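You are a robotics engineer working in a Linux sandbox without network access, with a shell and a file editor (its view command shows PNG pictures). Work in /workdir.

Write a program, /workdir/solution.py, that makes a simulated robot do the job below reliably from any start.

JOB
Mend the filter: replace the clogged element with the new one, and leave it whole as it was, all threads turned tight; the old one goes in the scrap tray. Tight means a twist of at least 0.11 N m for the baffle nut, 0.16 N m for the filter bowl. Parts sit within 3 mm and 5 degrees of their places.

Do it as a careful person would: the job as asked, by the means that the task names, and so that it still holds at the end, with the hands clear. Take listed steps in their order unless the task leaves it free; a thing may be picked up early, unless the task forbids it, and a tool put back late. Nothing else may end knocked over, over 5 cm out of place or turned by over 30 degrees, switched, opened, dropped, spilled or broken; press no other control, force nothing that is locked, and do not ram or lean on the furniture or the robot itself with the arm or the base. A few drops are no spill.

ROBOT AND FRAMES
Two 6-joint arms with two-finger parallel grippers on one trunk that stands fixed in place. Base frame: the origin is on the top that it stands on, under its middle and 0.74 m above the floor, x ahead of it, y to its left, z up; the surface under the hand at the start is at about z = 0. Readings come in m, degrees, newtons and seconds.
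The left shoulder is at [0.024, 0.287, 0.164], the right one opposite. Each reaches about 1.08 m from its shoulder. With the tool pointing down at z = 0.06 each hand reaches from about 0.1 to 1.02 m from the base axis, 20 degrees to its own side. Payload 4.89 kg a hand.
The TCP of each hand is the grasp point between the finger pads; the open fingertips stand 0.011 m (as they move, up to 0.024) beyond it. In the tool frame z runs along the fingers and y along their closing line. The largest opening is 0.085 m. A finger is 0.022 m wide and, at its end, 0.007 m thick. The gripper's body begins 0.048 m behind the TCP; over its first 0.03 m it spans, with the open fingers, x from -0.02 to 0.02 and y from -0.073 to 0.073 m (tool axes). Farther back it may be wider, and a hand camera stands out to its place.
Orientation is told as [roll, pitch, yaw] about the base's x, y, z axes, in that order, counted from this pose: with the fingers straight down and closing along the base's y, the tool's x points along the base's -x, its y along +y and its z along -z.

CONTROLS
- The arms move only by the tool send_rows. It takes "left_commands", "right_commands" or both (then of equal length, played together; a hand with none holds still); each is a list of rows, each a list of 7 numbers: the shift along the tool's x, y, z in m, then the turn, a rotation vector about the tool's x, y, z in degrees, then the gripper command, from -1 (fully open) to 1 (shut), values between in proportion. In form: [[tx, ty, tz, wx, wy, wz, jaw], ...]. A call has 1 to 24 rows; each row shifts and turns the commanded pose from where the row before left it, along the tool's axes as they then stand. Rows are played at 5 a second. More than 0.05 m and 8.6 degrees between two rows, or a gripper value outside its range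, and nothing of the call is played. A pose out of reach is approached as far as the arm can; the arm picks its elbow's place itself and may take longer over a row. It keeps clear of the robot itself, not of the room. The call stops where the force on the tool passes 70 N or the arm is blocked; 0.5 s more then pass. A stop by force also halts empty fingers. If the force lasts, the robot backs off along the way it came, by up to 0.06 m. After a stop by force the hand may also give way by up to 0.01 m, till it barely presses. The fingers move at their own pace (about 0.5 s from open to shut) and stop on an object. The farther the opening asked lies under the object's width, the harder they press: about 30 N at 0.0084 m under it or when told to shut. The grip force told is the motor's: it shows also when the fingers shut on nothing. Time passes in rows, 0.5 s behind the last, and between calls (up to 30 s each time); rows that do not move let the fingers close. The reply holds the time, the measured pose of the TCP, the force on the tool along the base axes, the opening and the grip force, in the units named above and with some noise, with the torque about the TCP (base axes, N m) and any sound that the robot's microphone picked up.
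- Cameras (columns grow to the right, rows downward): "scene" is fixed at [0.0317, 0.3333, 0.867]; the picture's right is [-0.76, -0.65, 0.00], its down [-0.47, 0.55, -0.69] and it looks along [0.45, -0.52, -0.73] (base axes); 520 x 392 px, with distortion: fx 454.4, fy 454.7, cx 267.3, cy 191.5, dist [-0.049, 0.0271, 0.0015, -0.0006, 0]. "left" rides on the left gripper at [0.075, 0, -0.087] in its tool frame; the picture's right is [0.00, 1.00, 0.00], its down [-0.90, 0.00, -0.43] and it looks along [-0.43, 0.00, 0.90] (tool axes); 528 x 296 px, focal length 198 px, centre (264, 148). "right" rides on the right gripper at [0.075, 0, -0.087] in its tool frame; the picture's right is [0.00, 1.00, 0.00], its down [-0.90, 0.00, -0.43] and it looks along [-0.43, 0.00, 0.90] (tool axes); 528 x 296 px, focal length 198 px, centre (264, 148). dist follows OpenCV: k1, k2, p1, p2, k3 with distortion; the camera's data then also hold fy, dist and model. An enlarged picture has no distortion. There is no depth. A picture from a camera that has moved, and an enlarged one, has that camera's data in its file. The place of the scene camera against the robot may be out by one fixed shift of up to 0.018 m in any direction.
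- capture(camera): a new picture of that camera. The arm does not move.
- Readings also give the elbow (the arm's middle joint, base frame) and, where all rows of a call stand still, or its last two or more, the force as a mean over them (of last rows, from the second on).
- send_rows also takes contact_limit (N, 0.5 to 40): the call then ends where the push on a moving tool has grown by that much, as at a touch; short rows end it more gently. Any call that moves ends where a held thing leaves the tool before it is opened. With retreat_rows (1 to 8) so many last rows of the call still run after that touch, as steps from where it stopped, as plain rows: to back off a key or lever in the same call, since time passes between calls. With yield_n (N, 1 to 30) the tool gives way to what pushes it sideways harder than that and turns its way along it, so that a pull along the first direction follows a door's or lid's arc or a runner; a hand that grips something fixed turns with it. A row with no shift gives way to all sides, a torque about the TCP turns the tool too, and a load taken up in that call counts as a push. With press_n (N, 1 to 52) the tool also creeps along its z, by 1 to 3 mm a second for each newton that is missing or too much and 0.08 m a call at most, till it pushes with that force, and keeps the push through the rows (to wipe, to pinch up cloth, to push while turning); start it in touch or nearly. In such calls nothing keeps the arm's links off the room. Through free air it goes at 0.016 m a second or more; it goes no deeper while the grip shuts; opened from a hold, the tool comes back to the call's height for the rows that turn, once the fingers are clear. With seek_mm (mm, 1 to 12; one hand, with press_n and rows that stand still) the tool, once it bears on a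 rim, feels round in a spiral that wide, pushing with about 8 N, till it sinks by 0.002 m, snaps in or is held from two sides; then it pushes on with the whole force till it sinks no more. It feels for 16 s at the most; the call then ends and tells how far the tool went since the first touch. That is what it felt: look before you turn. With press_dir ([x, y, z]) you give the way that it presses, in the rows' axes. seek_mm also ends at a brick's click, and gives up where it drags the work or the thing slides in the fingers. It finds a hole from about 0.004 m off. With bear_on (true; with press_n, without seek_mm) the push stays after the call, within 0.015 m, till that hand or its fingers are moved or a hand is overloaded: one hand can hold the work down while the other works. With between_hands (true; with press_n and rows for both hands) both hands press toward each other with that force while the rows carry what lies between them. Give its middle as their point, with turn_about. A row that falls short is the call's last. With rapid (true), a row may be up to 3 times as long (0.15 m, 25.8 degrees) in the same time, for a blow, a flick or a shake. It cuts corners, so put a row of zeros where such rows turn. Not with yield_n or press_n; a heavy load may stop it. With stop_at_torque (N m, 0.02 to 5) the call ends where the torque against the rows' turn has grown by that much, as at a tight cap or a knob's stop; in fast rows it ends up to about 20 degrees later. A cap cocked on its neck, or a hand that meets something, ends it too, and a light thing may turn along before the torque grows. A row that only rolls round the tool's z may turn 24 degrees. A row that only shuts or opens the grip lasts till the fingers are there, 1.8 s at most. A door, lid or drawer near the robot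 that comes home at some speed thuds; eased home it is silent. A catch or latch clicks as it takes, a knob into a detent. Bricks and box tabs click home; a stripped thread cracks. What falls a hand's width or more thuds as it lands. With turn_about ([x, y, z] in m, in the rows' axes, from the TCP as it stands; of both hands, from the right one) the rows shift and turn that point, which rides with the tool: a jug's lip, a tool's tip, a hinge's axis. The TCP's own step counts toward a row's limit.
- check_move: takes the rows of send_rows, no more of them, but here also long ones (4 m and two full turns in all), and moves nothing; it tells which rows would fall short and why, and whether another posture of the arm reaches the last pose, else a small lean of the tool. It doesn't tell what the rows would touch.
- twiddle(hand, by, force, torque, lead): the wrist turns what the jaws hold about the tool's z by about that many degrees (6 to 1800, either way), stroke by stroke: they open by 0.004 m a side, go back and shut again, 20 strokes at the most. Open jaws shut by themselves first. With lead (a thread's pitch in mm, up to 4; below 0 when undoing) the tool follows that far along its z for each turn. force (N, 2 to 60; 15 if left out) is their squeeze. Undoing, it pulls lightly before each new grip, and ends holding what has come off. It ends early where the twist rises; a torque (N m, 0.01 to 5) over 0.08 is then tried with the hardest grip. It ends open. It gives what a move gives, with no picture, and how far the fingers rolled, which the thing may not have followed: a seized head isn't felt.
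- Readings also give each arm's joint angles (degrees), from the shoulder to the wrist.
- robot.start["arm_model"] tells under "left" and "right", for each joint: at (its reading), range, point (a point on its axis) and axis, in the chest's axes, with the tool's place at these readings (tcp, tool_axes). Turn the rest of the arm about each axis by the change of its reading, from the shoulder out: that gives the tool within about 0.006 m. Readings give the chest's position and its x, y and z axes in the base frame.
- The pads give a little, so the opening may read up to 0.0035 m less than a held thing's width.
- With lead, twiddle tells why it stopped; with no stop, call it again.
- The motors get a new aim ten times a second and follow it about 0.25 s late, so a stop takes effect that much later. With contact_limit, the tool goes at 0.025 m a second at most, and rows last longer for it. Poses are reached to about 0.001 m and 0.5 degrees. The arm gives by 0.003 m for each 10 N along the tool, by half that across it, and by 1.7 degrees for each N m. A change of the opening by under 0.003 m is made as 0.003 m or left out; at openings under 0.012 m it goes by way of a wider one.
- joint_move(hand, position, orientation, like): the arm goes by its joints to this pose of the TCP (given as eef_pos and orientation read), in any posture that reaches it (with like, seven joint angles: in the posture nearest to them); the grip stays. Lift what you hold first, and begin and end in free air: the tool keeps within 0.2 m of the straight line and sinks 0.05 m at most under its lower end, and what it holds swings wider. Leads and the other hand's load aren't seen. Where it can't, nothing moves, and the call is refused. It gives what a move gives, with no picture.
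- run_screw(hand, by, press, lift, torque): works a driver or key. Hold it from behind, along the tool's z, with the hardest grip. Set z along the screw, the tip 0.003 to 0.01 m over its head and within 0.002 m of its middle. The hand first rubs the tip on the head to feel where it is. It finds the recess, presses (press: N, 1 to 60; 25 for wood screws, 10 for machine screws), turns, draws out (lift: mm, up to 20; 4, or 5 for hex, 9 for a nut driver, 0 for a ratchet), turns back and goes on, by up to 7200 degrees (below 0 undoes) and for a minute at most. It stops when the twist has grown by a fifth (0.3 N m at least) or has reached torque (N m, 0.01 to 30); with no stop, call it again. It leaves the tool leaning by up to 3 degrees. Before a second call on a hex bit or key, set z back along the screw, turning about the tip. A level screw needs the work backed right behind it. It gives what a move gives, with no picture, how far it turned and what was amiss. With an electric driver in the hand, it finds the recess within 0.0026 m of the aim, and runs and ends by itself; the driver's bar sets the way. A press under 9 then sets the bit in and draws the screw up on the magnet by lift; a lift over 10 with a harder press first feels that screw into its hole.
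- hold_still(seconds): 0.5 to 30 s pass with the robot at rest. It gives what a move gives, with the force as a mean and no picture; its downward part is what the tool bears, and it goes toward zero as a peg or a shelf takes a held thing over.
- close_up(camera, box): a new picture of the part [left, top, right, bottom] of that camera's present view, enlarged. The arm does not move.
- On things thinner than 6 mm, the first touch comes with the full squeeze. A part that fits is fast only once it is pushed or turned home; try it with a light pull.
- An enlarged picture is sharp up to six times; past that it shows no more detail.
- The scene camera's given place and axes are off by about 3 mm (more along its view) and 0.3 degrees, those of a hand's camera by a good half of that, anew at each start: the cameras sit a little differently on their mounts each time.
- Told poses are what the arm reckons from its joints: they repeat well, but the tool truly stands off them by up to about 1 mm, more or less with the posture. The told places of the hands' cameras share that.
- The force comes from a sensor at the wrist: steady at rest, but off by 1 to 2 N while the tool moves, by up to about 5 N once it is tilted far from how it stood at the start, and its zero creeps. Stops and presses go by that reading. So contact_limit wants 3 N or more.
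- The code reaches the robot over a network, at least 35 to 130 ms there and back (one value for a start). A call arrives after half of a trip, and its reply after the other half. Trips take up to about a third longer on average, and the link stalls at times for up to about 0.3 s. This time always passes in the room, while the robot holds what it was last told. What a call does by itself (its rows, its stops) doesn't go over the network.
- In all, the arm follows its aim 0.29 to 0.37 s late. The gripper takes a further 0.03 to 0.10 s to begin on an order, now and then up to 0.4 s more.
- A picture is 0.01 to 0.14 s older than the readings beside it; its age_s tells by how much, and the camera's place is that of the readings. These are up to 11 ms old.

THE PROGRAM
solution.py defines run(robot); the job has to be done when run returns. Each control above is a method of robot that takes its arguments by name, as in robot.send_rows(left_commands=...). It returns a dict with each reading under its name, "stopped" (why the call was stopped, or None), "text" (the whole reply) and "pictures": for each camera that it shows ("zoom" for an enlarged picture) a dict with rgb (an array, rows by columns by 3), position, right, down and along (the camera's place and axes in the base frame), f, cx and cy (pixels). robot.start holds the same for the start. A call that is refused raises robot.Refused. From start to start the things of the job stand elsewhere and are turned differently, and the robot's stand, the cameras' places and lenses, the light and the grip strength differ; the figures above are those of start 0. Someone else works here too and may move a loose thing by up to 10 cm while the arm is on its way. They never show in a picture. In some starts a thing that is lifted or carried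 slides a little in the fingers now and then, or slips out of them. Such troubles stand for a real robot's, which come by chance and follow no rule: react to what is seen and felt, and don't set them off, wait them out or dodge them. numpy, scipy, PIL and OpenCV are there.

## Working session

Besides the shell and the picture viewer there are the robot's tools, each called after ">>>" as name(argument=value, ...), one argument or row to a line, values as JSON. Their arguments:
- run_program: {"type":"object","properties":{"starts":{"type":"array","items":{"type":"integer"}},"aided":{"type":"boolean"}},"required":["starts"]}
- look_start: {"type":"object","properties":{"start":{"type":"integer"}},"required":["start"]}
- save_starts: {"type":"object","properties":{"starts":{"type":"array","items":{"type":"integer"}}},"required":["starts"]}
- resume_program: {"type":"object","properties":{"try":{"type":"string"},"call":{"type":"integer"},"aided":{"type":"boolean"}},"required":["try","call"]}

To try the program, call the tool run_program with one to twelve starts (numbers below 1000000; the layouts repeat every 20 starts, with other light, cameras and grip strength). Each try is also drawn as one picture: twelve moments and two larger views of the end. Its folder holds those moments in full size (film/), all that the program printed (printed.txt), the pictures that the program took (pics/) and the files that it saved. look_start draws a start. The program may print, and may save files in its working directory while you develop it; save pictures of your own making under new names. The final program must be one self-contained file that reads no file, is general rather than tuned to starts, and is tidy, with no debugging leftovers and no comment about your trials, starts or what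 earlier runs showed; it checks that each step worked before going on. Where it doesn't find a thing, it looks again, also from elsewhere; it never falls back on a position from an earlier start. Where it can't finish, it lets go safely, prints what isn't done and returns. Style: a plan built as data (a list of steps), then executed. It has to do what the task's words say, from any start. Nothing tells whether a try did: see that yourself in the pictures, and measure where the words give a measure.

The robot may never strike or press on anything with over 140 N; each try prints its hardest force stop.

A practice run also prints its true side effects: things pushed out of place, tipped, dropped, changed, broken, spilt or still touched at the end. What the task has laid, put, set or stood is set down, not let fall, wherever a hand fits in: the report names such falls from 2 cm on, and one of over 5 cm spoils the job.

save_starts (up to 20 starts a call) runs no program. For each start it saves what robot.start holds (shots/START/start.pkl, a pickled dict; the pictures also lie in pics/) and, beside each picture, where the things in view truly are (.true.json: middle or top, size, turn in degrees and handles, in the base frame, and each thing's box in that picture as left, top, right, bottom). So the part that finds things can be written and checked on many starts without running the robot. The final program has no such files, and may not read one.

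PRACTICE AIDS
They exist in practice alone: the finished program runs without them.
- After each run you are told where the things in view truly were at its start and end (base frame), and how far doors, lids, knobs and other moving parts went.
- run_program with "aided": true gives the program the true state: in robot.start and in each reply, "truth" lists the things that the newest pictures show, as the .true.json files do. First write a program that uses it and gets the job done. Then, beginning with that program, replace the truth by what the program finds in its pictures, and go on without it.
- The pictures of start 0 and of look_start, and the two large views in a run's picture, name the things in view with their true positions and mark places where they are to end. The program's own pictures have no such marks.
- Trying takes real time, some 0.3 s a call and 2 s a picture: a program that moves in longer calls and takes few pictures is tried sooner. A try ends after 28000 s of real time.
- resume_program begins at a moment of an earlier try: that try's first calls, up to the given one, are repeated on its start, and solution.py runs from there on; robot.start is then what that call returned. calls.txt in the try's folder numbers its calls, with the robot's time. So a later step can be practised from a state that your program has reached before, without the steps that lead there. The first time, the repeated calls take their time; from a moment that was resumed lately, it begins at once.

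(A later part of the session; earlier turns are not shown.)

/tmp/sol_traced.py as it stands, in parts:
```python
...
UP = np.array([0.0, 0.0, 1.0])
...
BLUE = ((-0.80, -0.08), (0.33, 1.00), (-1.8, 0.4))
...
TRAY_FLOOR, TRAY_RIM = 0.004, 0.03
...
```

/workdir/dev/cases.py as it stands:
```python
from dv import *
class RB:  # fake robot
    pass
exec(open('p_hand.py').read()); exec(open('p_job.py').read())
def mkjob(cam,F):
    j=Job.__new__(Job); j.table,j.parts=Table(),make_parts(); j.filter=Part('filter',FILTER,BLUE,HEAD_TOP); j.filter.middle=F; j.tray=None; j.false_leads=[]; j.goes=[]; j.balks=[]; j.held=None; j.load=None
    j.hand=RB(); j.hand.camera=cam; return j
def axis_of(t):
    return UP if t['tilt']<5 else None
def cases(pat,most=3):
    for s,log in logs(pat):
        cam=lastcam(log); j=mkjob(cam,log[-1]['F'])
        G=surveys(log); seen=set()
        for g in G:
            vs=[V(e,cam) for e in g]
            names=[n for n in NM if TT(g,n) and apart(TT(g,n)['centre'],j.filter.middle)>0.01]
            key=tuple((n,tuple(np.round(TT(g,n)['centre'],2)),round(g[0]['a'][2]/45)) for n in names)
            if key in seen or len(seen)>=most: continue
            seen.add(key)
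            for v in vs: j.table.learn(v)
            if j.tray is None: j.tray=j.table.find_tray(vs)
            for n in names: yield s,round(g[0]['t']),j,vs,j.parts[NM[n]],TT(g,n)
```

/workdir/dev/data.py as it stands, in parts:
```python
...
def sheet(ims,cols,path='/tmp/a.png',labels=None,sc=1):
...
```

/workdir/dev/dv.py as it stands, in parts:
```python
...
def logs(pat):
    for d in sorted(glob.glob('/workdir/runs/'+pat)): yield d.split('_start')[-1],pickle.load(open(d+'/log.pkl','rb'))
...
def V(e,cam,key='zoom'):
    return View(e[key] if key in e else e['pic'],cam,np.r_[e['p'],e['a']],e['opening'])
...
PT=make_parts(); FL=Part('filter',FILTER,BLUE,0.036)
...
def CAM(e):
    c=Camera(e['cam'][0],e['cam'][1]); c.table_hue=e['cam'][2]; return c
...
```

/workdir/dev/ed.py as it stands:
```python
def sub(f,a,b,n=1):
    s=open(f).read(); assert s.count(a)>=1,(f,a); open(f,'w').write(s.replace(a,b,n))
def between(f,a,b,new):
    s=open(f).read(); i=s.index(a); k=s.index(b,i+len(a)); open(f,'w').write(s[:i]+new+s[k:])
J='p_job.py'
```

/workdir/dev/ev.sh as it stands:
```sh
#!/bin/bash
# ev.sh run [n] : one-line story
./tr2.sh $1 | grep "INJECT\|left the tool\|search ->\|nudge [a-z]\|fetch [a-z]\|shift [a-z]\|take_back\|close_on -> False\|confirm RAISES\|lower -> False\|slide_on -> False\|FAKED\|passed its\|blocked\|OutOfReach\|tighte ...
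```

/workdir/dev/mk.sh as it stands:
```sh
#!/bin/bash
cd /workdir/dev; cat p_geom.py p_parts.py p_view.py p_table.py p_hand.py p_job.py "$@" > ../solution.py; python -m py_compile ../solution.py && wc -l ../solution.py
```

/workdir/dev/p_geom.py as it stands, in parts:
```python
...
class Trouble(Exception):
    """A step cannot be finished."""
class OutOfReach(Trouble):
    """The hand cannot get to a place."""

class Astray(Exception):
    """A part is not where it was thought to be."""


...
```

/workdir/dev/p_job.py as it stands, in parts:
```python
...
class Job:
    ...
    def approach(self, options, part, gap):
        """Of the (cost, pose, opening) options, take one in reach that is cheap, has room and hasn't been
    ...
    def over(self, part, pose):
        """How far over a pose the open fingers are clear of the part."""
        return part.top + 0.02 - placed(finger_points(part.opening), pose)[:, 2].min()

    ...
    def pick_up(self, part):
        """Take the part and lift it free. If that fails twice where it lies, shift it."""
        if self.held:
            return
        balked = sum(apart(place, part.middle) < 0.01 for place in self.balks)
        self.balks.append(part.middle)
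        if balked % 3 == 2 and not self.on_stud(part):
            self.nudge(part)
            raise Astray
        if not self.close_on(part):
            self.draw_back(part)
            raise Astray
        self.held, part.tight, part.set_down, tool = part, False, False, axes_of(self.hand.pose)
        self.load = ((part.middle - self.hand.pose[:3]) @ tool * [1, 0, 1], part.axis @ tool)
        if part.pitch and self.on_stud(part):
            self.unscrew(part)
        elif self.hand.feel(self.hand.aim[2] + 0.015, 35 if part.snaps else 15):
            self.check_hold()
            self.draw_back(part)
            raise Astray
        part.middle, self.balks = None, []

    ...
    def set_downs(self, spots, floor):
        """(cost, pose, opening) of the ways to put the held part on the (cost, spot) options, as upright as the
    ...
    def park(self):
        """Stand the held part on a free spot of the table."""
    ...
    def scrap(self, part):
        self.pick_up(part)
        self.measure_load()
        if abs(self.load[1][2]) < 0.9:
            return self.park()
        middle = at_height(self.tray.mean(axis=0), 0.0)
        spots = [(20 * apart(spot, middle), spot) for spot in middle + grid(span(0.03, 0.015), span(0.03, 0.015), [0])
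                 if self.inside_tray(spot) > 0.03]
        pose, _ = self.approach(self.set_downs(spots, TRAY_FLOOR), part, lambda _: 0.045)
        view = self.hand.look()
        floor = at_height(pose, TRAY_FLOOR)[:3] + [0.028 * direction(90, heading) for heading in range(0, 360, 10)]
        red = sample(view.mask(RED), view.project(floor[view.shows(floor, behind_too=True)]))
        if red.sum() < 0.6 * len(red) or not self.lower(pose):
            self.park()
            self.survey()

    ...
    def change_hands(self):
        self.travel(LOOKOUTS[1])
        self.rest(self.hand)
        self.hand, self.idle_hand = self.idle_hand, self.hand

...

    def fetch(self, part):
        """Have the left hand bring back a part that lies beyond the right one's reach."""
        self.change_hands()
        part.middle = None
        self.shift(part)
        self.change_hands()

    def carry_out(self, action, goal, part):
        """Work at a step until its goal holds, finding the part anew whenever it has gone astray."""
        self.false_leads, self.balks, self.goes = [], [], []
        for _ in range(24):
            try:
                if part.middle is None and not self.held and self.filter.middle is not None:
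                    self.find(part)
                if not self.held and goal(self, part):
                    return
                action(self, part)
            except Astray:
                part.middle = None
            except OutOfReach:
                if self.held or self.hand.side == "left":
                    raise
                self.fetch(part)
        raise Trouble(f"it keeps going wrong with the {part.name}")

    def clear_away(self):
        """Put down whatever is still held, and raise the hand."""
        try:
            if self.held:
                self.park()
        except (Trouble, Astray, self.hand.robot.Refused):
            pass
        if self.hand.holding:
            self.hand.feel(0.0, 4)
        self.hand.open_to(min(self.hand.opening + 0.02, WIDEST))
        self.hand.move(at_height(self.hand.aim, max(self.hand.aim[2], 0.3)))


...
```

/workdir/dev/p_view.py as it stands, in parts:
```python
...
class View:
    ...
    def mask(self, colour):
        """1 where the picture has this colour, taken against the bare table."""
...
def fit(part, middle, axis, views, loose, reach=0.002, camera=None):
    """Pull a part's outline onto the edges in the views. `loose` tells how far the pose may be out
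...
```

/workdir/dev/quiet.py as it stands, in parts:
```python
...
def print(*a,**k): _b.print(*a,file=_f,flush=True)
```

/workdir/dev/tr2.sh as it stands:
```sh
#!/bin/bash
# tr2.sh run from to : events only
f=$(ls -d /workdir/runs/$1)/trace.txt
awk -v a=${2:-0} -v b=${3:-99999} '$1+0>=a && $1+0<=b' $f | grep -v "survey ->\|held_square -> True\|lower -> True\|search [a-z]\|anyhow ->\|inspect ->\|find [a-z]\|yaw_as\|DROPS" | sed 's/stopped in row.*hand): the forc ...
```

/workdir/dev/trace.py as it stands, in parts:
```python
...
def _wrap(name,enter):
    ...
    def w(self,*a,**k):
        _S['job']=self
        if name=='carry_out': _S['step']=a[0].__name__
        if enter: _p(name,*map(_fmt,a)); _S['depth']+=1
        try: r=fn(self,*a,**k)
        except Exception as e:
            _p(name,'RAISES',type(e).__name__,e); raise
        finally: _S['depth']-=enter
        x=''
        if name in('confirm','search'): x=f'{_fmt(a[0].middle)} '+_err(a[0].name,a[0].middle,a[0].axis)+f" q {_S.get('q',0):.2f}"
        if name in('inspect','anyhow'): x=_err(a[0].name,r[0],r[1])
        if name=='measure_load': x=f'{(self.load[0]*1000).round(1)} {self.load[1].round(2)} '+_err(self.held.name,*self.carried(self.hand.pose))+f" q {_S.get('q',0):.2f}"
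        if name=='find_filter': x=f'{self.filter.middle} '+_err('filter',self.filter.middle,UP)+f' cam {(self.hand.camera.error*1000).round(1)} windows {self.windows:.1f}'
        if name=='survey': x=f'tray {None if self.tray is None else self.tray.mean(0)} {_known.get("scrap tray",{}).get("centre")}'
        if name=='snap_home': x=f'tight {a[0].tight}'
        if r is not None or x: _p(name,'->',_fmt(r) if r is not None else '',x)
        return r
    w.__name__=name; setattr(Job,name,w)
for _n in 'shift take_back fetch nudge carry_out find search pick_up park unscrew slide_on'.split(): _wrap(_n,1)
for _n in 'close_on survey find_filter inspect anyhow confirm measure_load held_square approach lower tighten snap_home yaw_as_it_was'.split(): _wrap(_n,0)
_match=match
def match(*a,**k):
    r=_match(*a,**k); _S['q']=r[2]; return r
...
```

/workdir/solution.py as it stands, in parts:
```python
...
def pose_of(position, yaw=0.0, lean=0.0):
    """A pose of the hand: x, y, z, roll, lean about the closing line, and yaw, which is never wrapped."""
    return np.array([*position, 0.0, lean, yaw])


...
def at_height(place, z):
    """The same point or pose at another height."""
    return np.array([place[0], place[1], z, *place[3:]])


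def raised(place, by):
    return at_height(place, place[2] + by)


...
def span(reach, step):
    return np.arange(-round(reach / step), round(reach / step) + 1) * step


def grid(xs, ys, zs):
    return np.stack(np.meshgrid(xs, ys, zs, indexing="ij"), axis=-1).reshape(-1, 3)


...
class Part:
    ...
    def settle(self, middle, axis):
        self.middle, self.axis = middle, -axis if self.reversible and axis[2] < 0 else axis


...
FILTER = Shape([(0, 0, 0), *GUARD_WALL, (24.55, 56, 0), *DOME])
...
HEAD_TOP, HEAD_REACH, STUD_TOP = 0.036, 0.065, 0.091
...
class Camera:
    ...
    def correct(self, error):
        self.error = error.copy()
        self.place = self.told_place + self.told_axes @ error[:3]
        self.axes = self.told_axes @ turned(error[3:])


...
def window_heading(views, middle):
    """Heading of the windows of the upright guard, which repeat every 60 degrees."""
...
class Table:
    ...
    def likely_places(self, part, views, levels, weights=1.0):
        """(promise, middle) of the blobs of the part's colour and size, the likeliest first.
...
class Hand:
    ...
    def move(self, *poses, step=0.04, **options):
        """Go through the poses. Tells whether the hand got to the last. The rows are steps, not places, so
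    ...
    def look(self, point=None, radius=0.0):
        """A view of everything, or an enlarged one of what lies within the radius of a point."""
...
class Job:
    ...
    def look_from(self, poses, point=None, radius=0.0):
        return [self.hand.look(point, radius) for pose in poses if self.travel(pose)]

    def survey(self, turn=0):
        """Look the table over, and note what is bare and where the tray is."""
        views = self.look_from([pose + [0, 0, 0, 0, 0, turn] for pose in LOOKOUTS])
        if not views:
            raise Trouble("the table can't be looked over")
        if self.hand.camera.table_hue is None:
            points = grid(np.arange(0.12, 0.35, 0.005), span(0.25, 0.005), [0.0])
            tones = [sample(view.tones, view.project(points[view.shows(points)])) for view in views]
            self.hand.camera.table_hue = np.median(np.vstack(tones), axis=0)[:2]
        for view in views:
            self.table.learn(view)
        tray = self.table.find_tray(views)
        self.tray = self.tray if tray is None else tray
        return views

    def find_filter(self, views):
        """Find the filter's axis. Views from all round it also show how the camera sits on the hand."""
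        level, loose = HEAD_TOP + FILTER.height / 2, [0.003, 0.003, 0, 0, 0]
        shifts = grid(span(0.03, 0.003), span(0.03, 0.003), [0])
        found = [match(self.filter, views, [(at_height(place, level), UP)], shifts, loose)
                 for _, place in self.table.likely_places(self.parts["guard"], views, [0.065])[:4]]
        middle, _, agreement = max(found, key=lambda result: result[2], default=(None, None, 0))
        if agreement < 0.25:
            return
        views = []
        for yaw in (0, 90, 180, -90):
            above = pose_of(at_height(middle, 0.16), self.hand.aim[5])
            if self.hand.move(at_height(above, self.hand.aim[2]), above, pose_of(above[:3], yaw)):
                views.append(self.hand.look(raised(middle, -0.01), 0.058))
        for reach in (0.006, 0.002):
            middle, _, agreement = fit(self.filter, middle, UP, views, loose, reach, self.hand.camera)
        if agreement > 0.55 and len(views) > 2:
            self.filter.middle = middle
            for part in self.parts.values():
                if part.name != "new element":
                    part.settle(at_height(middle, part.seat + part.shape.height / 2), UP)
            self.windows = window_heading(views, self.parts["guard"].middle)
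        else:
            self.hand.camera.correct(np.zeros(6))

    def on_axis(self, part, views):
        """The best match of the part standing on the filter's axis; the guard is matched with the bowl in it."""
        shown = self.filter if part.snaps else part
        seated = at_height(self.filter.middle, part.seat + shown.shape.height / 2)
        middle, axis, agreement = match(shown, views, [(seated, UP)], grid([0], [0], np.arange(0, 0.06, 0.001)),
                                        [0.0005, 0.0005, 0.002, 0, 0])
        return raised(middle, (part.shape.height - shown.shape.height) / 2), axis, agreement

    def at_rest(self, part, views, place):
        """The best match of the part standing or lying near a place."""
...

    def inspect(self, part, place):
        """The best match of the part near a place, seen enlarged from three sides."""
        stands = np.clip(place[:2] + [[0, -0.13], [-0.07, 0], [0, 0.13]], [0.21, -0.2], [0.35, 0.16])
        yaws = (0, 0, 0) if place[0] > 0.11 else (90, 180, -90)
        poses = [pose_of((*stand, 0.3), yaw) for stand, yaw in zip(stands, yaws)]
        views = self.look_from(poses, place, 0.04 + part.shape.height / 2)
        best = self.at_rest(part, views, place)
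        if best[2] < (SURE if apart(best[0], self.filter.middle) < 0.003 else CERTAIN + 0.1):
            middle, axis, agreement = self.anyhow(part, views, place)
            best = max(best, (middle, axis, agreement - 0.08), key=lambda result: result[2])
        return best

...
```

```bash
cd /workdir/dev; cat > x.py <<'E'
from ed import *
sub('p_geom.py','''class Astray(Exception):
    """A part is not where it was thought to be."""
''','''class Astray(Trouble):
    """A part has to be found anew."""

    def __init__(self):
        super().__init__("things are not where they were thought to be")
''')
sub(J,'''        pose, _ = self.approach(self.set_downs(spots, TRAY_FLOOR), part, lambda _: 0.045)
''','''        try:
            pose, _ = self.approach(self.set_downs(spots, TRAY_FLOOR), part, lambda _: 0.045)
        except OutOfReach:
            self.park()
            return self.by_left_hand(Job.scrap, Job.scrapped, part)
''')
between(J,'''    def fetch(self, part):''','''
    def carry_out''','''    def by_left_hand(self, action, goal, part):
        """Have the left hand do what is beyond the right one's reach."""
        if self.hand.side == "left":
            raise Trouble(f"neither hand can get there with the {part.name}")
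        self.change_hands()
        part.middle, part.set_down = None, False
        self.carry_out(action, goal, part)
        self.change_hands()
''')
sub(J,'''                if self.held or self.hand.side == "left":
                    raise
                self.fetch(part)
''','''                if self.held:
                    raise
                self.by_left_hand(Job.take_off, Job.shifted, part)
''')
sub(J,'except (Trouble, Astray, self.hand.robot.Refused)','except (Trouble, self.hand.robot.Refused)')
sub('trace.py','take_back fetch nudge','take_back by_left_hand nudge')
sub('ev.sh','fetch [a-z]','by_left_hand [a-z]')
E
python x.py; cat > drops3.py <<'E'
SEED=0
def _drops(rng): return {}
_X=dict(tray=True,far=True)
_ap=Job.approach
def _ap2(self,options,part,gap):
    if _X['tray'] and self.held and part.name=='old element' and self.hand.side=='right': _X['tray']=False; raise OutOfReach('faked')
    if _X['far'] and not self.held and part.name=='nut' and _S['step']=='put_on': _X['far']=False; raise OutOfReach('faked')
    return _ap(self,options,part,gap)
Job.approach=_ap2
E
./mk.sh trace.py drops3.py
```

```text
1440 ../solution.py
```

>>> run_program(
  starts=[174,168,163,177],
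  aided=true,
)

```text
start 174: the program ran to its end; ended at 1368 s after 668 calls; force stops 0; side effects: none; picture: runs/039_start174/film.png
truly, at the start (base frame, m): new element middle [0.235, -0.14, 0.018], turned -164.0 degrees; filter bowl middle [0.298, 0.0, 0.081], turned -90.0 degrees; bowl guard middle [0.298, 0.0, 0.065], turned -90.0 degrees; scrap tray top [0.188, 0.131, 0.004], turned -129.0 degrees; filter leaflet middle [0.525, 0.113, 0.133], turned -75.0 degrees; pallet leaflet middle [0.577, -0.45, 0.133], turned -90.0 degrees; pallet plate middle [0.268, -0.25, 0.022], turned -86.0 degrees
truly, at the end (base frame, m): filter bowl middle [0.298, 0.0, 0.081], turned -77.0 degrees; bowl guard middle [0.298, 0.0, 0.065], turned -90.0 degrees; clogged element middle [0.191, 0.131, 0.022], turned -120.0 degrees; scrap tray top [0.188, 0.131, 0.004], turned -129.0 degrees; filter leaflet middle [0.525, 0.113, 0.133], turned -75.0 degrees; scrap tray middle [0.188, 0.131, 0.015], turned -129.0 degrees; pallet plate middle [0.268, -0.25, 0.022], turned -86.0 degrees
The filter is mended.

start 168: the program ran to its end; ended at 1247 s after 525 calls; force stops 0; side effects: none; picture: runs/039_start168/film.png
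truly, at the start (base frame, m): new element middle [0.322, 0.015, 0.018], turned 64.0 degrees; filter bowl middle [0.298, -0.05, 0.081], turned -90.0 degrees; bowl guard middle [0.298, -0.05, 0.065], turned -90.0 degrees; filter leaflet middle [0.521, -0.009, 0.133], turned -99.0 degrees; pallet leaflet middle [0.576, -0.5, 0.133], turned -90.0 degrees
truly, at the end (base frame, m): filter bowl middle [0.298, -0.05, 0.081], turned -87.0 degrees; bowl guard middle [0.298, -0.05, 0.065], turned -90.0 degrees; clogged element middle [0.144, 0.054, 0.022], turned -120.0 degrees; scrap tray top [0.144, 0.053, 0.004], turned -101.0 degrees; filter leaflet middle [0.521, -0.009, 0.133], turned -99.0 degrees; scrap tray middle [0.144, 0.053, 0.015], turned -101.0 degrees; pallet plate middle [0.268, -0.3, 0.022], turned -86.0 degrees
The filter is mended.

start 163: the program ran to its end; ended at 1306 s after 579 calls; force stops 0; side effects: none; picture: runs/039_start163/film.png
truly, at the start (base frame, m): new element middle [0.369, -0.033, 0.018], turned 80.0 degrees; filter bowl middle [0.348, 0.05, 0.081], turned -90.0 degrees; bowl guard middle [0.348, 0.05, 0.065], turned -90.0 degrees; scrap tray top [0.314, 0.212, 0.004], turned -118.0 degrees; filter leaflet middle [0.585, 0.133, 0.133], turned -89.0 degrees; pallet plate middle [0.318, -0.2, 0.022], turned -86.0 degrees; pallet leaflet middle [0.627, -0.4, 0.133], turned -90.0 degrees; scrap tray middle [0.314, 0.212, 0.015], turned -118.0 degrees
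truly, at the end (base frame, m): new element middle [0.347, 0.05, 0.063], turned 169.0 degrees; filter bowl middle [0.348, 0.05, 0.081], turned 49.0 degrees; bowl guard middle [0.348, 0.05, 0.065], turned -89.0 degrees; clogged element middle [0.315, 0.209, 0.022], turned -90.0 degrees; scrap tray top [0.314, 0.212, 0.004], turned -118.0 degrees; filter leaflet middle [0.585, 0.133, 0.133], turned -89.0 degrees; scrap tray middle [0.314, 0.212, 0.015], turned -118.0 degrees; pallet plate middle [0.318, -0.2, 0.022], turned -86.0 degrees
The filter is mended.

start 177: the program ran to its end; ended at 1236 s after 716 calls; force stops 0; side effects: none; picture: runs/039_start177/film.png
truly, at the start (base frame, m): new element middle [0.216, -0.192, 0.018], turned -71.0 degrees; filter bowl middle [0.248, -0.1, 0.081], turned -90.0 degrees; bowl guard middle [0.248, -0.1, 0.065], turned -90.0 degrees; scrap tray top [0.103, -0.17, 0.004], turned 92.0 degrees; filter leaflet middle [0.47, -0.089, 0.133], turned -100.0 degrees; pallet leaflet middle [0.526, -0.55, 0.133], turned -90.0 degrees; pallet plate middle [0.218, -0.35, 0.022], turned -86.0 degrees; pad holder middle [0.258, -0.74, 0.007], turned -90.0 degrees; rest pad middle [0.236, -0.782, 0.016], turned -90.0 degrees
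truly, at the end (base frame, m): new element middle [0.216, -0.192, 0.018], turned -71.0 degrees; baffle nut middle [0.16, -0.015, 0.008], turned 152.0 degrees; filter bowl middle [0.154, 0.075, 0.045], turned -88.0 degrees; bowl guard middle [0.239, 0.024, 0.029], turned -90.0 degrees; clogged element middle [0.309, 0.063, 0.018], turned -90.0 degrees; scrap tray top [0.103, -0.17, 0.004], turned 92.0 degrees; pallet leaflet middle [0.526, -0.55, 0.133], turned -90.0 degrees; filter leaflet middle [0.47, -0.089, 0.133], turned -100.0 degrees
Stopped: the guard is nowhere to be seen. Not done: put the clogged element in the scrap tray; fit the new element; screw the baffle nut on tight; screw the bowl on tight; put the guard back.
```

```bash
cd /workdir/dev; for s in 174 168 163 177; do echo "== $s $(./ev.sh 039_start$s 40)"; done; awk '$1+0>520' ../runs/039_start177/trace.txt | sed 's/  */ /g' | cut -c1-170 | grep -v anyhow | head -60
```

```text
== 174 147 [0.185 -0.059 0.029] 0/0|522 SLIP [0.409, -0.145, 0.060] [0.2, 0.1, -0.8]|574 [0.409 -0.145 0.007] 0/0|609 by_left_hand scrap scrapped old element|667 [0.309 0.110 0.019] 0/0|794 close_on RAISES OutOfReach faked|794 pick_up RAISES OutOfReach faked|794 by_left_hand take_off shifted nut|853 [0.408 -0.145 0.008] 0/0|1130 SLIP the commanded pose is now th [0.316, -0.|1185 [0.325 -0.120 0.044] 0/0|
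== 168 560 by_left_hand scrap scrapped old element|618 [0.293 -0.161 0.020] 0/0|721 close_on RAISES OutOfReach faked|721 pick_up RAISES OutOfReach faked|721 by_left_hand take_off shifted nut|781 [0.31 0.163 0.010] 0/0|
== 163 283 SLIP the commanded pose is now th [0.255, -0.0|342 [0.254 -0.043 0.043] 0/0|596 by_left_hand scrap scrapped old element|678 [0.147 0.083 0.019] 0/0 (old)|786 close_on RAISES OutOfReach faked|786 pick_up RAISES OutOfReach faked|786 by_left_hand take_off shifted nut|847 [0.177 -0.093 0.009] 0/0|
== 177 550 by_left_hand scrap scrapped old element|619 None|662 [0.292 0.137 0.014] 0/0|669 cf! things are not where they were thought to |730 None|787 None|787 shift guard|797 cf! things are not where they were thought to |879 None|944 None|1040 None|1125 None|1225 None|
 521.0 approach -> ([ 0.2482 -0.0999 0.085 0. 0. 0. ] 0.044) 
 532.4 close_on -> True 
 535.3 measure_load -> True [ 0.5 0. 23.1] [ 0. -0.01 -1. ] err [-0.1 -0. -0.1] tilt 0/0 q 0.73
 535.3 park
 536.7 measure_load -> True [ 0.5 0. 23.1] [ 0. -0.01 -1. ] err [-0.1 -0. -0.1] tilt 0/0 q 0.74
 543.5 approach -> ([0.2905 0.14 0.0412 0. 0. 0. ] 0.044) 
 546.7 STOP send_rows stopped in row 13 (right hand): the force on the tool changed by as much as was asked; the [0.2912, 0.1392, 0.0412] [0.1, 0.3, 1.2]
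 550.4 confirm -> [0.291 0.1389 0.018 ] err [ 0. -0.1 -0. ] tilt 0/0 q 0.80
 550.4 lower -> True 
 550.4 by_left_hand scrap scrapped old element
 558.8 DRIFT [1.3 2. 2.2] rest {}
 558.8 carry_out scrap scrapped old element
 558.8 find old element
 595.3 survey -> <7> tray [ 0.1125 -0.1675] [0.103, -0.17, 0.015]
 595.3 search old element <7>
 607.8 inspect -> ([ 0.2594 -0.1006 0.0264] [ 0. -0. 1.] 0.093) err [ -31.6 -239.6 8.4] tilt 0/0 (old)
 619.8 inspect -> ([0.2949 0.1368 0.0147] [-0.9333 0.3591 -0.003 ] 0.205) err [ 3.9 -2.2 -3.3] tilt 90/0
 619.8 search -> None q 0.21
 636.8 noreach# 1 left hand would fall short: row 10, 11, 12 (row 10: joint 6 at its end (1 is at the shoulder); short by 0.001 m and 4.0 degrees; another posture of th
 651.4 survey -> <6> tray [ 0.105 -0.1675] [0.103, -0.17, 0.015]
 651.4 search old element <6>
 662.8 inspect -> ([0.292 0.1379 0.0141] [0. 0. 1.] 0.595) err [ 1. -1.1 -3.9] tilt 0/0
 662.8 search -> [0.292 0.1379 0.0141] err [ 1. -1.1 -3.9] tilt 0/0 q 0.18
 662.8 pick_up old element
 667.3 approach -> ([0.292 0.1379 0.0361 0. 0. 0. ] 0.044) 
 669.4 confirm RAISES Astray things are not where they were thought to be
 669.4 close_on RAISES Astray things are not where they were thought to be
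 669.4 pick_up RAISES Astray things are not where they were thought to be
 669.4 find old element
 705.2 survey -> <7> tray [ 0.1125 -0.17 ] [0.103, -0.17, 0.015]
 705.2 search old element <7>
 717.6 inspect -> ([ 0.2604 -0.1023 0.024 ] [-0. 0. 1.] 0.077) err [ -48.6 -165.3 6. ] tilt 0/0
 730.3 inspect -> ([0.3134 0.0596 0.014 ] [-0.9247 0.3807 -0.0054] 0.203) err [ 4.4 -3.4 -4. ] tilt 90/0
 730.3 search -> None q 0.00
 761.8 survey -> <6> tray [ 0.105 -0.1675] [0.103, -0.17, 0.015]
 761.8 search old element <6>
 774.1 inspect -> ([0.3144 0.0622 0.0118] [-0.9402 0.3404 -0.0138] 0.164) err [ 5.4 -0.8 -6.2] tilt 91/0
 787.9 inspect -> ([ 0.2598 -0.1003 0.0263] [ 0. -0. 1.] 0.091) err [ -49.2 -163.3 8.3] tilt 0/0 (old)
 787.9 search -> None q 0.07
 787.9 shift guard
 787.9 carry_out take_off shifted guard
 787.9 pick_up guard
 794.8 approach -> ([0.2392 0.0244 0.048 0. 0. 0. ] 0.071) 
 797.1 confirm RAISES Astray things are not where they were thought to be
 797.1 close_on RAISES Astray things are not where they were thought to be
 797.1 pick_up RAISES Astray things are not where they were thought to be
 797.1 find guard
 832.5 survey -> <7> tray [ 0.1125 -0.17 ] [0.103, -0.17, 0.015]
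 832.5 search guard <7>
 848.8 inspect -> ([0.2429 0.0187 0.0298] [ 0.2707 -0.9624 0.0243] 0.140) err [ 3.9 -5.3 0.8] tilt 89/0
 865.8 inspect -> ([ 0.2478 -0.0991 0.0315] [-0.0083 0.9999 0.0112] 0.031) err [ 8.8 -123.1 2.5] tilt 89/0
 879.2 inspect -> ([ 0.1638 -0.3301 0.029 ] [-0.6145 -0.778 0.1307] 0.068) err [ -75.2 -354.1 -0. ] tilt 82/0
 879.2 search -> None q 0.04
 898.9 noreach# 11 left hand would fall short: row 10, 11, 12 (row 10: joint 6 at its end (1 is at the shoulder); short by 0.001 m and 4.0 degrees; another posture of th
 913.4 survey -> <6> tray [ 0.105 -0.1675] [0.103, -0.17, 0.015]
 913.4 search guard <6>
 926.5 inspect -> ([0.2428 0.0192 0.0292] [ 0.2781 -0.9604 0.0151] 0.144) err [ 3.8 -4.8 0.2] tilt 89/0
 944.2 inspect -> ([ 0.2479 -0.0978 0.0322] [-0.0008 1. -0.0013] 0.030) err [ 8.9 -121.8 3.2] tilt 90/0
 944.2 search -> None q 0.02
 985.9 survey -> <7> tray [ 0.105 -0.1625] [0.103, -0.17, 0.015]
```

```bash
cd /workdir/dev; cat > x.py <<'E'
from cases import *
for s,log in logs('039_start177'):
    es=[e for e in log if e['tag']=='inspect' and 610<e['t']<621]+[e for e in log if e['tag']=='confirm' and 665<e['t']<800]
    cam=CAM(es[0]); print(cam.table_hue, CAM(log[10]).table_hue)
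    vs=[V(e,cam) for e in es]; p=PT['old element']; c=np.array([0.291,0.139,0.018])
    ims=[over(v,[(p,c,UP)],1) for v in vs[:4]]+[over(vs[4],[(PT['guard'],np.array([0.239,0.024,0.029]),UP)],1)]
    ims+=[np.dstack([v.mask(p.colour)*255]*3).astype(np.uint8) for v in vs[:3]]+[np.dstack([vs[4].mask(BLUE)*255]*3).astype(np.uint8)]
    sheet(ims,3)
    m,a,q=fit(p,c,UP,vs[:3],[0.0003]*3+[0,0],0.006,cam); m,a,q=fit(p,m,UP,vs[:3],[0.0003]*3+[0,0],0.002,cam); print(m,q,cam.error*1000)
E
python x.py; grep -h "find_filter" ../runs/03[469]*/trace.txt | sed 's/.*cam//; s/windows.*//' | head -30
```

```text
[ 0.0979 -0.1691] [ 0.0749 -0.1425]
[0.2911 0.139  0.0178] 0.7067918195463355 [ 0.4385  0.7928 -4.257  -0.8043  1.4398 -0.8843]
 [-0.3  0.1  1.5  0.1 -2.2 -1. ] 
 [-0.5  1.8 -1.9  0.2 -0.1  0.1] 
 [1.9 1.  0.4 0.8 0.8 0. ] 
 [-0.9 -0.9  1.2  1.9  1.   0.6] 
 [-0.9 -0.3 -2.4  0.9  0.6  0.5] 
 [-0.4  0.9  1.   0.1 -1.1 -0.5] 
 [-0.9  0.3 -0.5  2.3  1.2  0.7] 
 [ 1.6  2.   0.3 -0.9  0.8  0. ] 
 [-0.6  0.1  1.1 -0.1 -0.4 -0.1] 
 [-0.1  0.1 -0.2  0.1 -0.2 -0.1] 
 [ 0.4 -0.6 -0.7  1.5  0.1 -0. ] 
 [-0.9 -0.6 -2.   2.4 -0.6 -0.1] 
 [-0.6 -2.1 -2.4  2.2  0.2  0.2] 
 [ 0.9 -0.8 -3.6 -0.6 -0.6 -0.5] 
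 [-0.8 -1.  -0.4  1.7  1.1  0.7] 
 [-0.2  0.7  0.4  0.8 -0.   0. ] 
 [ 2.5 -0.3 -0.7  0.8 -0.7 -0.8] 
 [-0.   1.  -2.2  0.7  0.7  0.4] 
 [-0.6 -0.4  2.9  1.2  1.   0.6] 
 [-0.4 -0.2 -4.2  1.8 -0.9 -0.3] 
 [ 1.9  1.7 -2.4 -0.3  0.  -0.3] 
 [ 0.8 -0.4  2.1  0.7 -0.4 -0.4] 
 [ 0.3 -0.3  1.   1.5  0.1  0. ] 
 [-0.7  1.5 -0.1  0.2  1.5  0.8] 
 [-0.2 -0.8 -1.2 -0.2  0.6  0.3] 
 [-3.1 -1.1  1.5  2.3 -1.9 -0.3] 
 [-0.1 -0.1 -0.4  0.7  0.1  0.1] 
 [ 0.4 -0.7 -2.2  2.4 -0.1 -0.1] 
```

View /tmp/a.png

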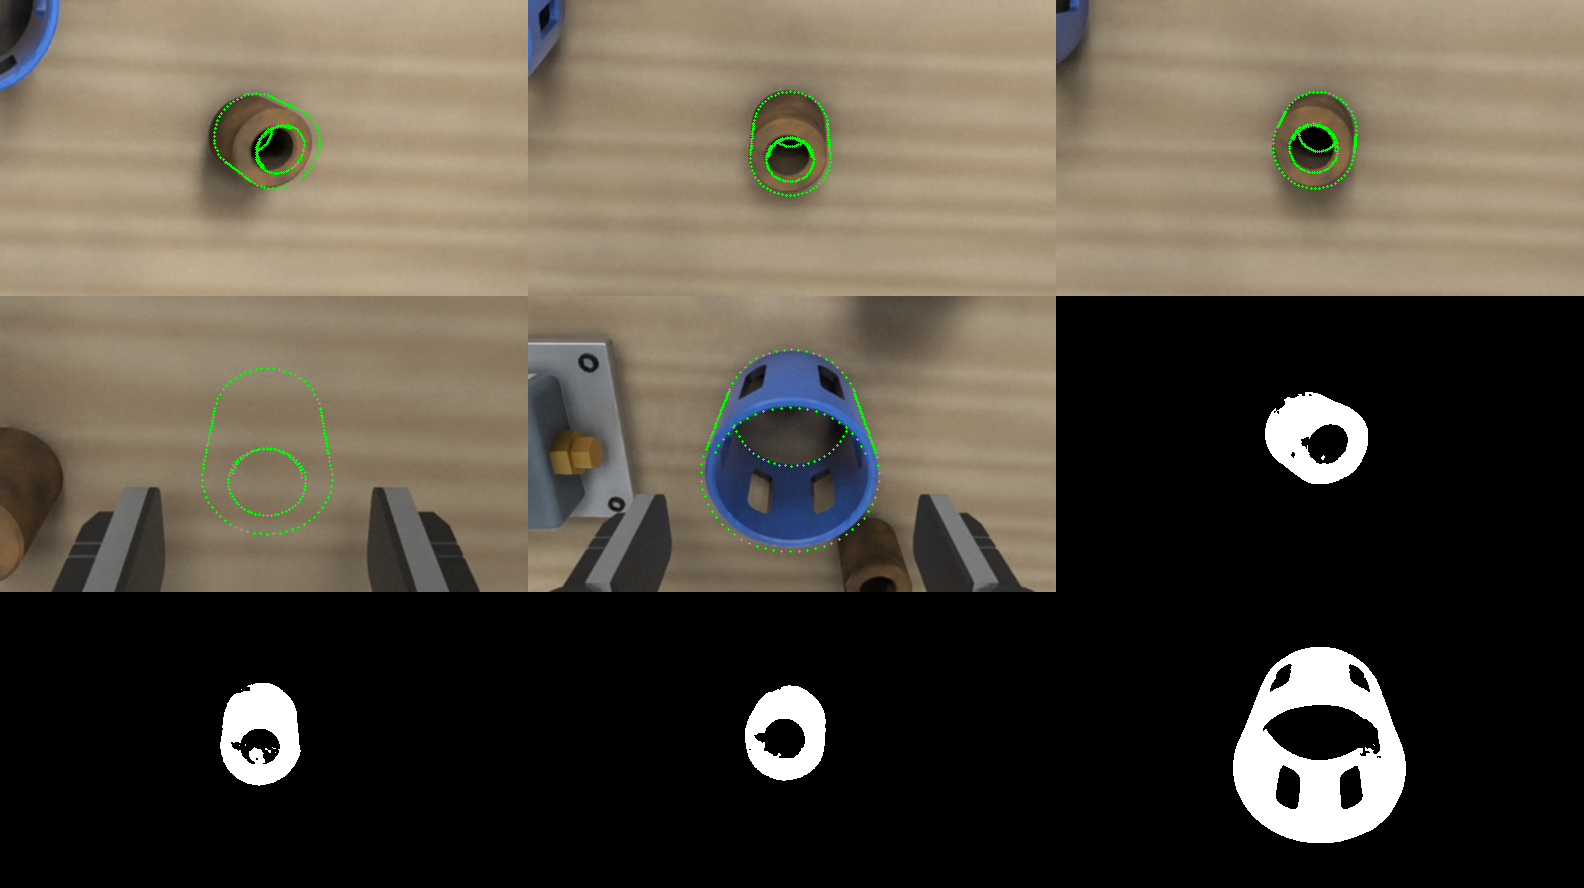

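```bash
cd /workdir/dev; cat > x.py <<'E'
from ed import *
between(J,'''    def find_filter(self, views):''','''    def on_axis''','''    def calibrate(self, part, middle, views, leeway):
        """Fit an upright part and the camera's place on the hand together. Gives the part's middle, or None."""
        for reach in (0.006, 0.002):
            middle, _, agreement = fit(part, middle, UP, views, [leeway, leeway, 0, 0, 0], reach, self.hand.camera)
        if agreement > 0.55 and len(views) > 2:
            return middle
        self.hand.camera.correct(np.zeros(6))
        return None

    def find_filter(self, views):
        """Find the filter's axis. Views from all round it also show how the camera sits on the hand."""
        level, shifts = HEAD_TOP + FILTER.height / 2, grid(span(0.03, 0.003), span(0.03, 0.003), [0])
        found = [match(self.filter, views, [(at_height(place, level), UP)], shifts, [0.003, 0.003, 0, 0, 0])
                 for _, place in self.table.likely_places(self.parts["guard"], views, [0.065])[:4]]
        middle, _, agreement = max(found, key=lambda result: result[2], default=(None, None, 0))
        if agreement < 0.25:
            return
        views = []
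        for yaw in (0, 90, 180, -90):
            above = pose_of(at_height(middle, 0.16), self.hand.aim[5])
            if self.hand.move(at_height(above, self.hand.aim[2]), above, pose_of(above[:3], yaw)):
                views.append(self.hand.look(raised(middle, -0.01), 0.058))
        self.filter.middle = self.calibrate(self.filter, middle, views, 0.003)
        if self.filter.middle is not None:
            for part in self.parts.values():
                if part.name != "new element":
                    part.settle(at_height(self.filter.middle, part.seat + part.shape.height / 2), UP)
            self.windows = window_heading(views, self.parts["guard"].middle)

''')
between(J,'''    def inspect(self, part, place):''','''        best = self.at_rest(part, views, place)''','''    def inspect(self, part, place):
        """The best match of the part near a place, seen from close by."""
        views = self.close_ups(part, place)
''')
sub(J,'''    def survey(self''','''    def close_ups(self, part, place):
        """Enlarged views of a place from three sides."""
        stands = np.clip(place[:2] + [[0, -0.13], [-0.07, 0], [0, 0.13]], [0.21, -0.2], [0.35, 0.16])
        yaws = (0, 0, 0) if place[0] > 0.11 else (90, 180, -90)
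        poses = [pose_of((*stand, 0.3), yaw) for stand, yaw in zip(stands, yaws)]
        return self.look_from(poses, place, 0.04 + part.shape.height / 2)

    def survey(self''')
sub(J,'''        self.change_hands()
        part.middle, part.set_down = None, False
''','''        self.change_hands()
        known = self.parts["bowl" if part.snaps else "guard"]
        if known.middle is not None:
            self.calibrate(known, known.middle, self.close_ups(known, known.middle), 0.0005)
        part.middle, part.set_down = None, False
''')
sub('trace.py',"close_on survey","calibrate close_on survey")
sub('trace.py',"        if name=='survey'","        if name=='calibrate': x=f'cam {(self.hand.camera.error*1000).round(1)}'\n        if name=='survey'")
E
python x.py; ./mk.sh trace.py drops3.py; awk 'length>120' p_*.py; python -m pyflakes ../solution.py 2>&1 | head -3
```

```text
1452 ../solution.py
python3.13: No module named pyflakes
```

>>> run_program(
  starts=[177,166,170,175],
  aided=true,
)

```text
start 177: the program ran to its end; ended at 713 s after 696 calls; force stops 0; side effects: none; picture: runs/040_start177/film.png
truly, at the start (base frame, m): new element middle [0.216, -0.192, 0.018], turned -71.0 degrees; filter bowl middle [0.248, -0.1, 0.081], turned -90.0 degrees; bowl guard middle [0.248, -0.1, 0.065], turned -90.0 degrees; scrap tray top [0.103, -0.17, 0.004], turned 92.0 degrees; filter leaflet middle [0.47, -0.089, 0.133], turned -100.0 degrees; pallet leaflet middle [0.526, -0.55, 0.133], turned -90.0 degrees; pallet plate middle [0.218, -0.35, 0.022], turned -86.0 degrees; pad holder middle [0.258, -0.74, 0.007], turned -90.0 degrees; rest pad middle [0.236, -0.782, 0.016], turned -90.0 degrees
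truly, at the end (base frame, m): new element middle [0.216, -0.192, 0.018], turned -71.0 degrees; baffle nut middle [0.16, -0.015, 0.008], turned 151.0 degrees; filter bowl middle [0.154, 0.075, 0.045], turned -88.0 degrees; bowl guard middle [0.239, 0.025, 0.029], turned -90.0 degrees; clogged element middle [0.108, -0.155, 0.022], turned -120.0 degrees; scrap tray top [0.103, -0.17, 0.004], turned 92.0 degrees; scrap tray middle [0.103, -0.17, 0.015], turned 92.0 degrees; pallet plate middle [0.218, -0.35, 0.022], turned -86.0 degrees; pallet leaflet middle [0.526, -0.55, 0.133], turned -90.0 degrees; filter leaflet middle [0.47, -0.089, 0.133], turned -100.0 degrees
Stopped: the table can't be looked over. Not done: fit the new element; screw the baffle nut on tight; screw the bowl on tight; put the guard back.

start 166: the program ran to its end; ended at 1157 s after 522 calls; force stops 0; side effects: none; picture: runs/040_start166/film.png
truly, at the start (base frame, m): new element middle [0.204, -0.042, 0.018], turned -61.0 degrees; filter bowl middle [0.348, 0.05, 0.081], turned -90.0 degrees; bowl guard middle [0.348, 0.05, 0.065], turned -90.0 degrees; scrap tray top [0.233, 0.123, 0.004], turned -109.0 degrees; filter leaflet middle [0.535, 0.135, 0.133], turned -99.0 degrees; pallet leaflet middle [0.627, -0.4, 0.133], turned -90.0 degrees; pallet plate middle [0.318, -0.2, 0.022], turned -86.0 degrees; scrap tray middle [0.233, 0.123, 0.015], turned -109.0 degrees
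truly, at the end (base frame, m): filter bowl middle [0.348, 0.05, 0.081], turned 94.0 degrees; bowl guard middle [0.348, 0.05, 0.065], turned -90.0 degrees; clogged element middle [0.234, 0.122, 0.022], turned -75.0 degrees; scrap tray top [0.233, 0.123, 0.004], turned -109.0 degrees; filter leaflet middle [0.535, 0.135, 0.133], turned -99.0 degrees; scrap tray middle [0.233, 0.123, 0.015], turned -109.0 degrees; pallet plate middle [0.318, -0.2, 0.022], turned -86.0 degrees
The filter is mended.

start 170: the program ran to its end; ended at 1237 s after 570 calls; force stops 0; side effects: none; picture: runs/040_start170/film.png
truly, at the start (base frame, m): new element middle [0.28, -0.129, 0.018], turned 62.0 degrees; filter bowl middle [0.298, -0.05, 0.081], turned -90.0 degrees; bowl guard middle [0.298, -0.05, 0.065], turned -90.0 degrees; scrap tray top [0.134, 0.066, 0.004], turned -101.0 degrees; pallet leaflet middle [0.576, -0.5, 0.133], turned -90.0 degrees; filter leaflet middle [0.487, -0.018, 0.133], turned -92.0 degrees
truly, at the end (base frame, m): filter bowl middle [0.298, -0.05, 0.081], turned -86.0 degrees; bowl guard middle [0.298, -0.05, 0.065], turned -89.0 degrees; clogged element middle [0.134, 0.065, 0.022], turned -105.0 degrees; scrap tray top [0.134, 0.066, 0.004], turned -101.0 degrees; filter leaflet middle [0.487, -0.018, 0.133], turned -92.0 degrees; scrap tray middle [0.134, 0.066, 0.015], turned -101.0 degrees; pallet plate middle [0.268, -0.3, 0.022], turned -86.0 degrees
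The filter is mended.

start 175: the program ran to its end; ended at 1224 s after 592 calls; force stops 0; side effects: none; picture: runs/040_start175/film.png
truly, at the start (base frame, m): new element middle [0.391, -0.226, 0.018], turned 39.0 degrees; filter bowl middle [0.348, -0.15, 0.081], turned -90.0 degrees; bowl guard middle [0.348, -0.15, 0.065], turned -90.0 degrees; scrap tray top [0.181, -0.114, 0.004], turned 65.0 degrees; pallet leaflet middle [0.627, -0.6, 0.133], turned -90.0 degrees; filter leaflet middle [0.633, -0.07, 0.133], turned -91.0 degrees; pad holder middle [0.358, -0.79, 0.007], turned -90.0 degrees; rest pad middle [0.336, -0.832, 0.016], turned -90.0 degrees; pallet plate middle [0.318, -0.4, 0.022], turned -86.0 degrees
truly, at the end (base frame, m): new element middle [0.348, -0.15, 0.063], turned 105.0 degrees; filter bowl middle [0.348, -0.15, 0.081], turned -88.0 degrees; bowl guard middle [0.348, -0.15, 0.065], turned -90.0 degrees; clogged element middle [0.181, -0.111, 0.022], turned -90.0 degrees; scrap tray top [0.181, -0.114, 0.004], turned 65.0 degrees; scrap tray middle [0.181, -0.114, 0.015], turned 65.0 degrees; filter leaflet middle [0.633, -0.07, 0.133], turned -91.0 degrees; pallet plate middle [0.318, -0.4, 0.022], turned -86.0 degrees
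The filter is mended.
```

```bash
cd /workdir/dev; grep -h "calibrate" ../runs/040*/trace.txt | sed 's/  */ /g'; awk '$1+0>630' ../runs/040_start177/trace.txt | sed 's/  */ /g' | cut -c1-210 | grep -v "anyhow" | awk '/noreach/{n++; if(n>2 && n<30) next} {print}' | head -50
```

```text
 56.8 calibrate -> [0.3481 0.0499 0.0805] cam [ 0.7 -0.4 0.8 1.2 -1.8 -1. ]
 533.8 calibrate -> [ 0.2857 -0.0648 0.029 ] cam [-0.6 -0.4 0.2 2.7 -1.9 0.5]
 681.9 calibrate -> [ 0.2857 -0.0647 0.029 ] cam [-0.7 -0.4 0.3 2.3 -1.4 -1.1]
 56.5 calibrate -> [ 0.2979 -0.0503 0.0805] cam [-0.4 -0.3 0.1 0.3 -0.9 -0.3]
 570.3 calibrate -> [ 0.1818 -0.0797 0.029 ] cam [ 1.7 1.6 -4.6 0.2 1.7 -0.3]
 726.5 calibrate -> [ 0.1818 -0.0798 0.029 ] cam [ 2. 1.7 -4.6 0.2 0.7 0.8]
 58.1 calibrate -> [ 0.3483 -0.1501 0.0805] cam [-1. 0.7 -1.2 -0.1 -0.8 -0.2]
 539.9 calibrate -> [ 0.3513 -0.025 0.029 ] cam [ 1.2 -0.3 -0. 1.6 0.1 -4. ]
 746.7 calibrate -> [ 0.3514 -0.0249 0.029 ] cam [ 0.7 -0.9 -0.2 -0.1 1.3 -4.6]
 60.8 calibrate -> [ 0.2482 -0.1 0.0805] cam [ 0.4 -0.7 -2.1 2.5 0. -0.1]
 563.2 calibrate -> [0.2397 0.0247 0.029 ] cam [ 0.3 1.1 -4.6 -0. 1.1 0.2]
 658.5 calibrate -> cam [0. 0. 0. 0. 0. 0.]
 632.9 measure_load -> True [-0.3 0.5 22.3] [ 0. -0. -1.] err [ 0.4 0.2 -0.6] tilt 0/0 q 0.73
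 632.9 noreach# 1 left hand would fall short: row 11 (row 11: the arm would meet the other arm; short by 0.038 m and 0.0 degrees; no clear posture reaches the last pose
 632.9 noreach# 11 left hand would fall short: row 8, 9, 10, 11, 12, 13, 14, 15, 16, 17 (row 8: the arm would meet the other arm; short by 0.022 m and 4.0 degrees; no cl
 647.2 approach -> ([ 0.1094 -0.1553 0.0444 0. 0. -30. ] 0.044) 
 652.6 STOP send_rows stopped in row 17 (left hand): the force on the tool changed by as much as was asked; the [0.449, -0.4696, 0.4203] [-0.1, 0.4, 0.1]
 656.7 confirm -> [ 0.1085 -0.1551 0.022 ] err [ 0.5 -0.1 -0. ] tilt 0/0 q 0.70
 656.7 lower -> True 
 658.5 STOP send_rows short [0.449, -0.4696, 0.4203] [-0.4, 0.2, 0.3]
 658.5 carry_out put_on fitted new element
 658.5 pick_up new element
 658.5 noreach# 291 right hand would fall short: row 8, 9, 10, 11, 12, 13, 14 (row 8: the arm would meet the other arm; short by 0.083 m and 0.0 degrees; another posture 
 658.5 noreach# 301 right hand would fall short: row 6, 7, 8, 9, 10, 11, 12, 13, 14, 15 (row 6: the arm would meet the other arm; short by 0.054 m and 0.0 degrees; no cle
 658.5 noreach# 311 right hand would fall short: row 7, 8, 9, 10, 11, 12, 13, 14 (row 7: the arm would meet the other arm; short by 0.055 m and 8.0 degrees; no clear post
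 658.5 noreach# 321 right hand would fall short: row 2, 3, 4, 5, 6, 7, 8, 9, 10, 11, 12 (row 2: the arm would meet the other arm; short by 0.055 m and 0.0 degrees; no cle
 658.5 noreach# 331 right hand would fall short: row 7, 8, 9, 10, 11, 12, 13, 14, 15 (row 7: joint 6 at its end (1 is at the shoulder); short by 0.0 m and 17.0 degrees; n
 658.5 noreach# 341 right hand would fall short: row 8, 9, 10, 11, 12, 13, 14, 15, 16, 17 (row 8: the arm would meet the other arm; short by 0.054 m and 0.0 degrees; no c
 658.5 noreach# 351 right hand would fall short: row 6, 7, 8, 9, 10, 11, 12, 13 (row 6: the arm would meet the other arm; short by 0.025 m and 15.0 degrees; no clear post
 658.5 noreach# 361 right hand would fall short: row 7, 8, 9, 10, 11, 12, 13, 14, 15 (row 7: joint 6 at its end (1 is at the shoulder); short by 0.0 m and 16.0 degrees; a
 658.5 noreach# 371 right hand would fall short: row 7, 8, 9, 10, 11, 12, 13, 14, 15 (row 7: joint 6 at its end (1 is at the shoulder); short by 0.0 m and 17.0 degrees; n
 658.5 approach RAISES OutOfReach the hand can't get there with the new element
 658.5 close_on RAISES OutOfReach the hand can't get there with the new element
 658.5 pick_up RAISES OutOfReach the hand can't get there with the new element
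 658.5 by_left_hand take_off shifted new element
 658.5 noreach# 381 left hand would fall short: row 1, 2, 3, 4, 5 (row 1: the arm would meet the other arm; short by 0.112 m and 0.0 degrees; another posture of the arm r
 658.5 calibrate -> cam [0. 0. 0. 0. 0. 0.]
 658.5 carry_out take_off shifted new element
 658.5 find new element
 707.0 noreach# 391 left hand would fall short: row 1, 2, 3, 4, 5, 6, 7, 8, 9, 10 (row 1: the arm would meet the other arm; short by 0.112 m and 0.0 degrees; another post
 707.0 noreach# 401 left hand would fall short: row 1, 2, 3, 4, 5, 6, 7, 8, 9, 10, 11, 12, 13 (row 1: the arm would meet the other arm; short by 0.112 m and 0.0 degrees; 
 707.0 noreach# 411 left hand would fall short: row 1, 2, 3 (row 1: the arm would meet the other arm; short by 0.062 m and 0.0 degrees; another posture of the arm reaches
 707.0 survey RAISES Trouble the table can't be looked over
 707.0 find RAISES Trouble the table can't be looked over
 707.0 carry_out RAISES Trouble the table can't be looked over
 707.0 by_left_hand RAISES Trouble the table can't be looked over
 707.0 carry_out RAISES Trouble the table can't be looked over
 713.3 STOP send_rows short [0.449, -0.4696, 0.4203] [-0.1, 0.3, 0.5]
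 713.3 END cpu 19 pics 41
```

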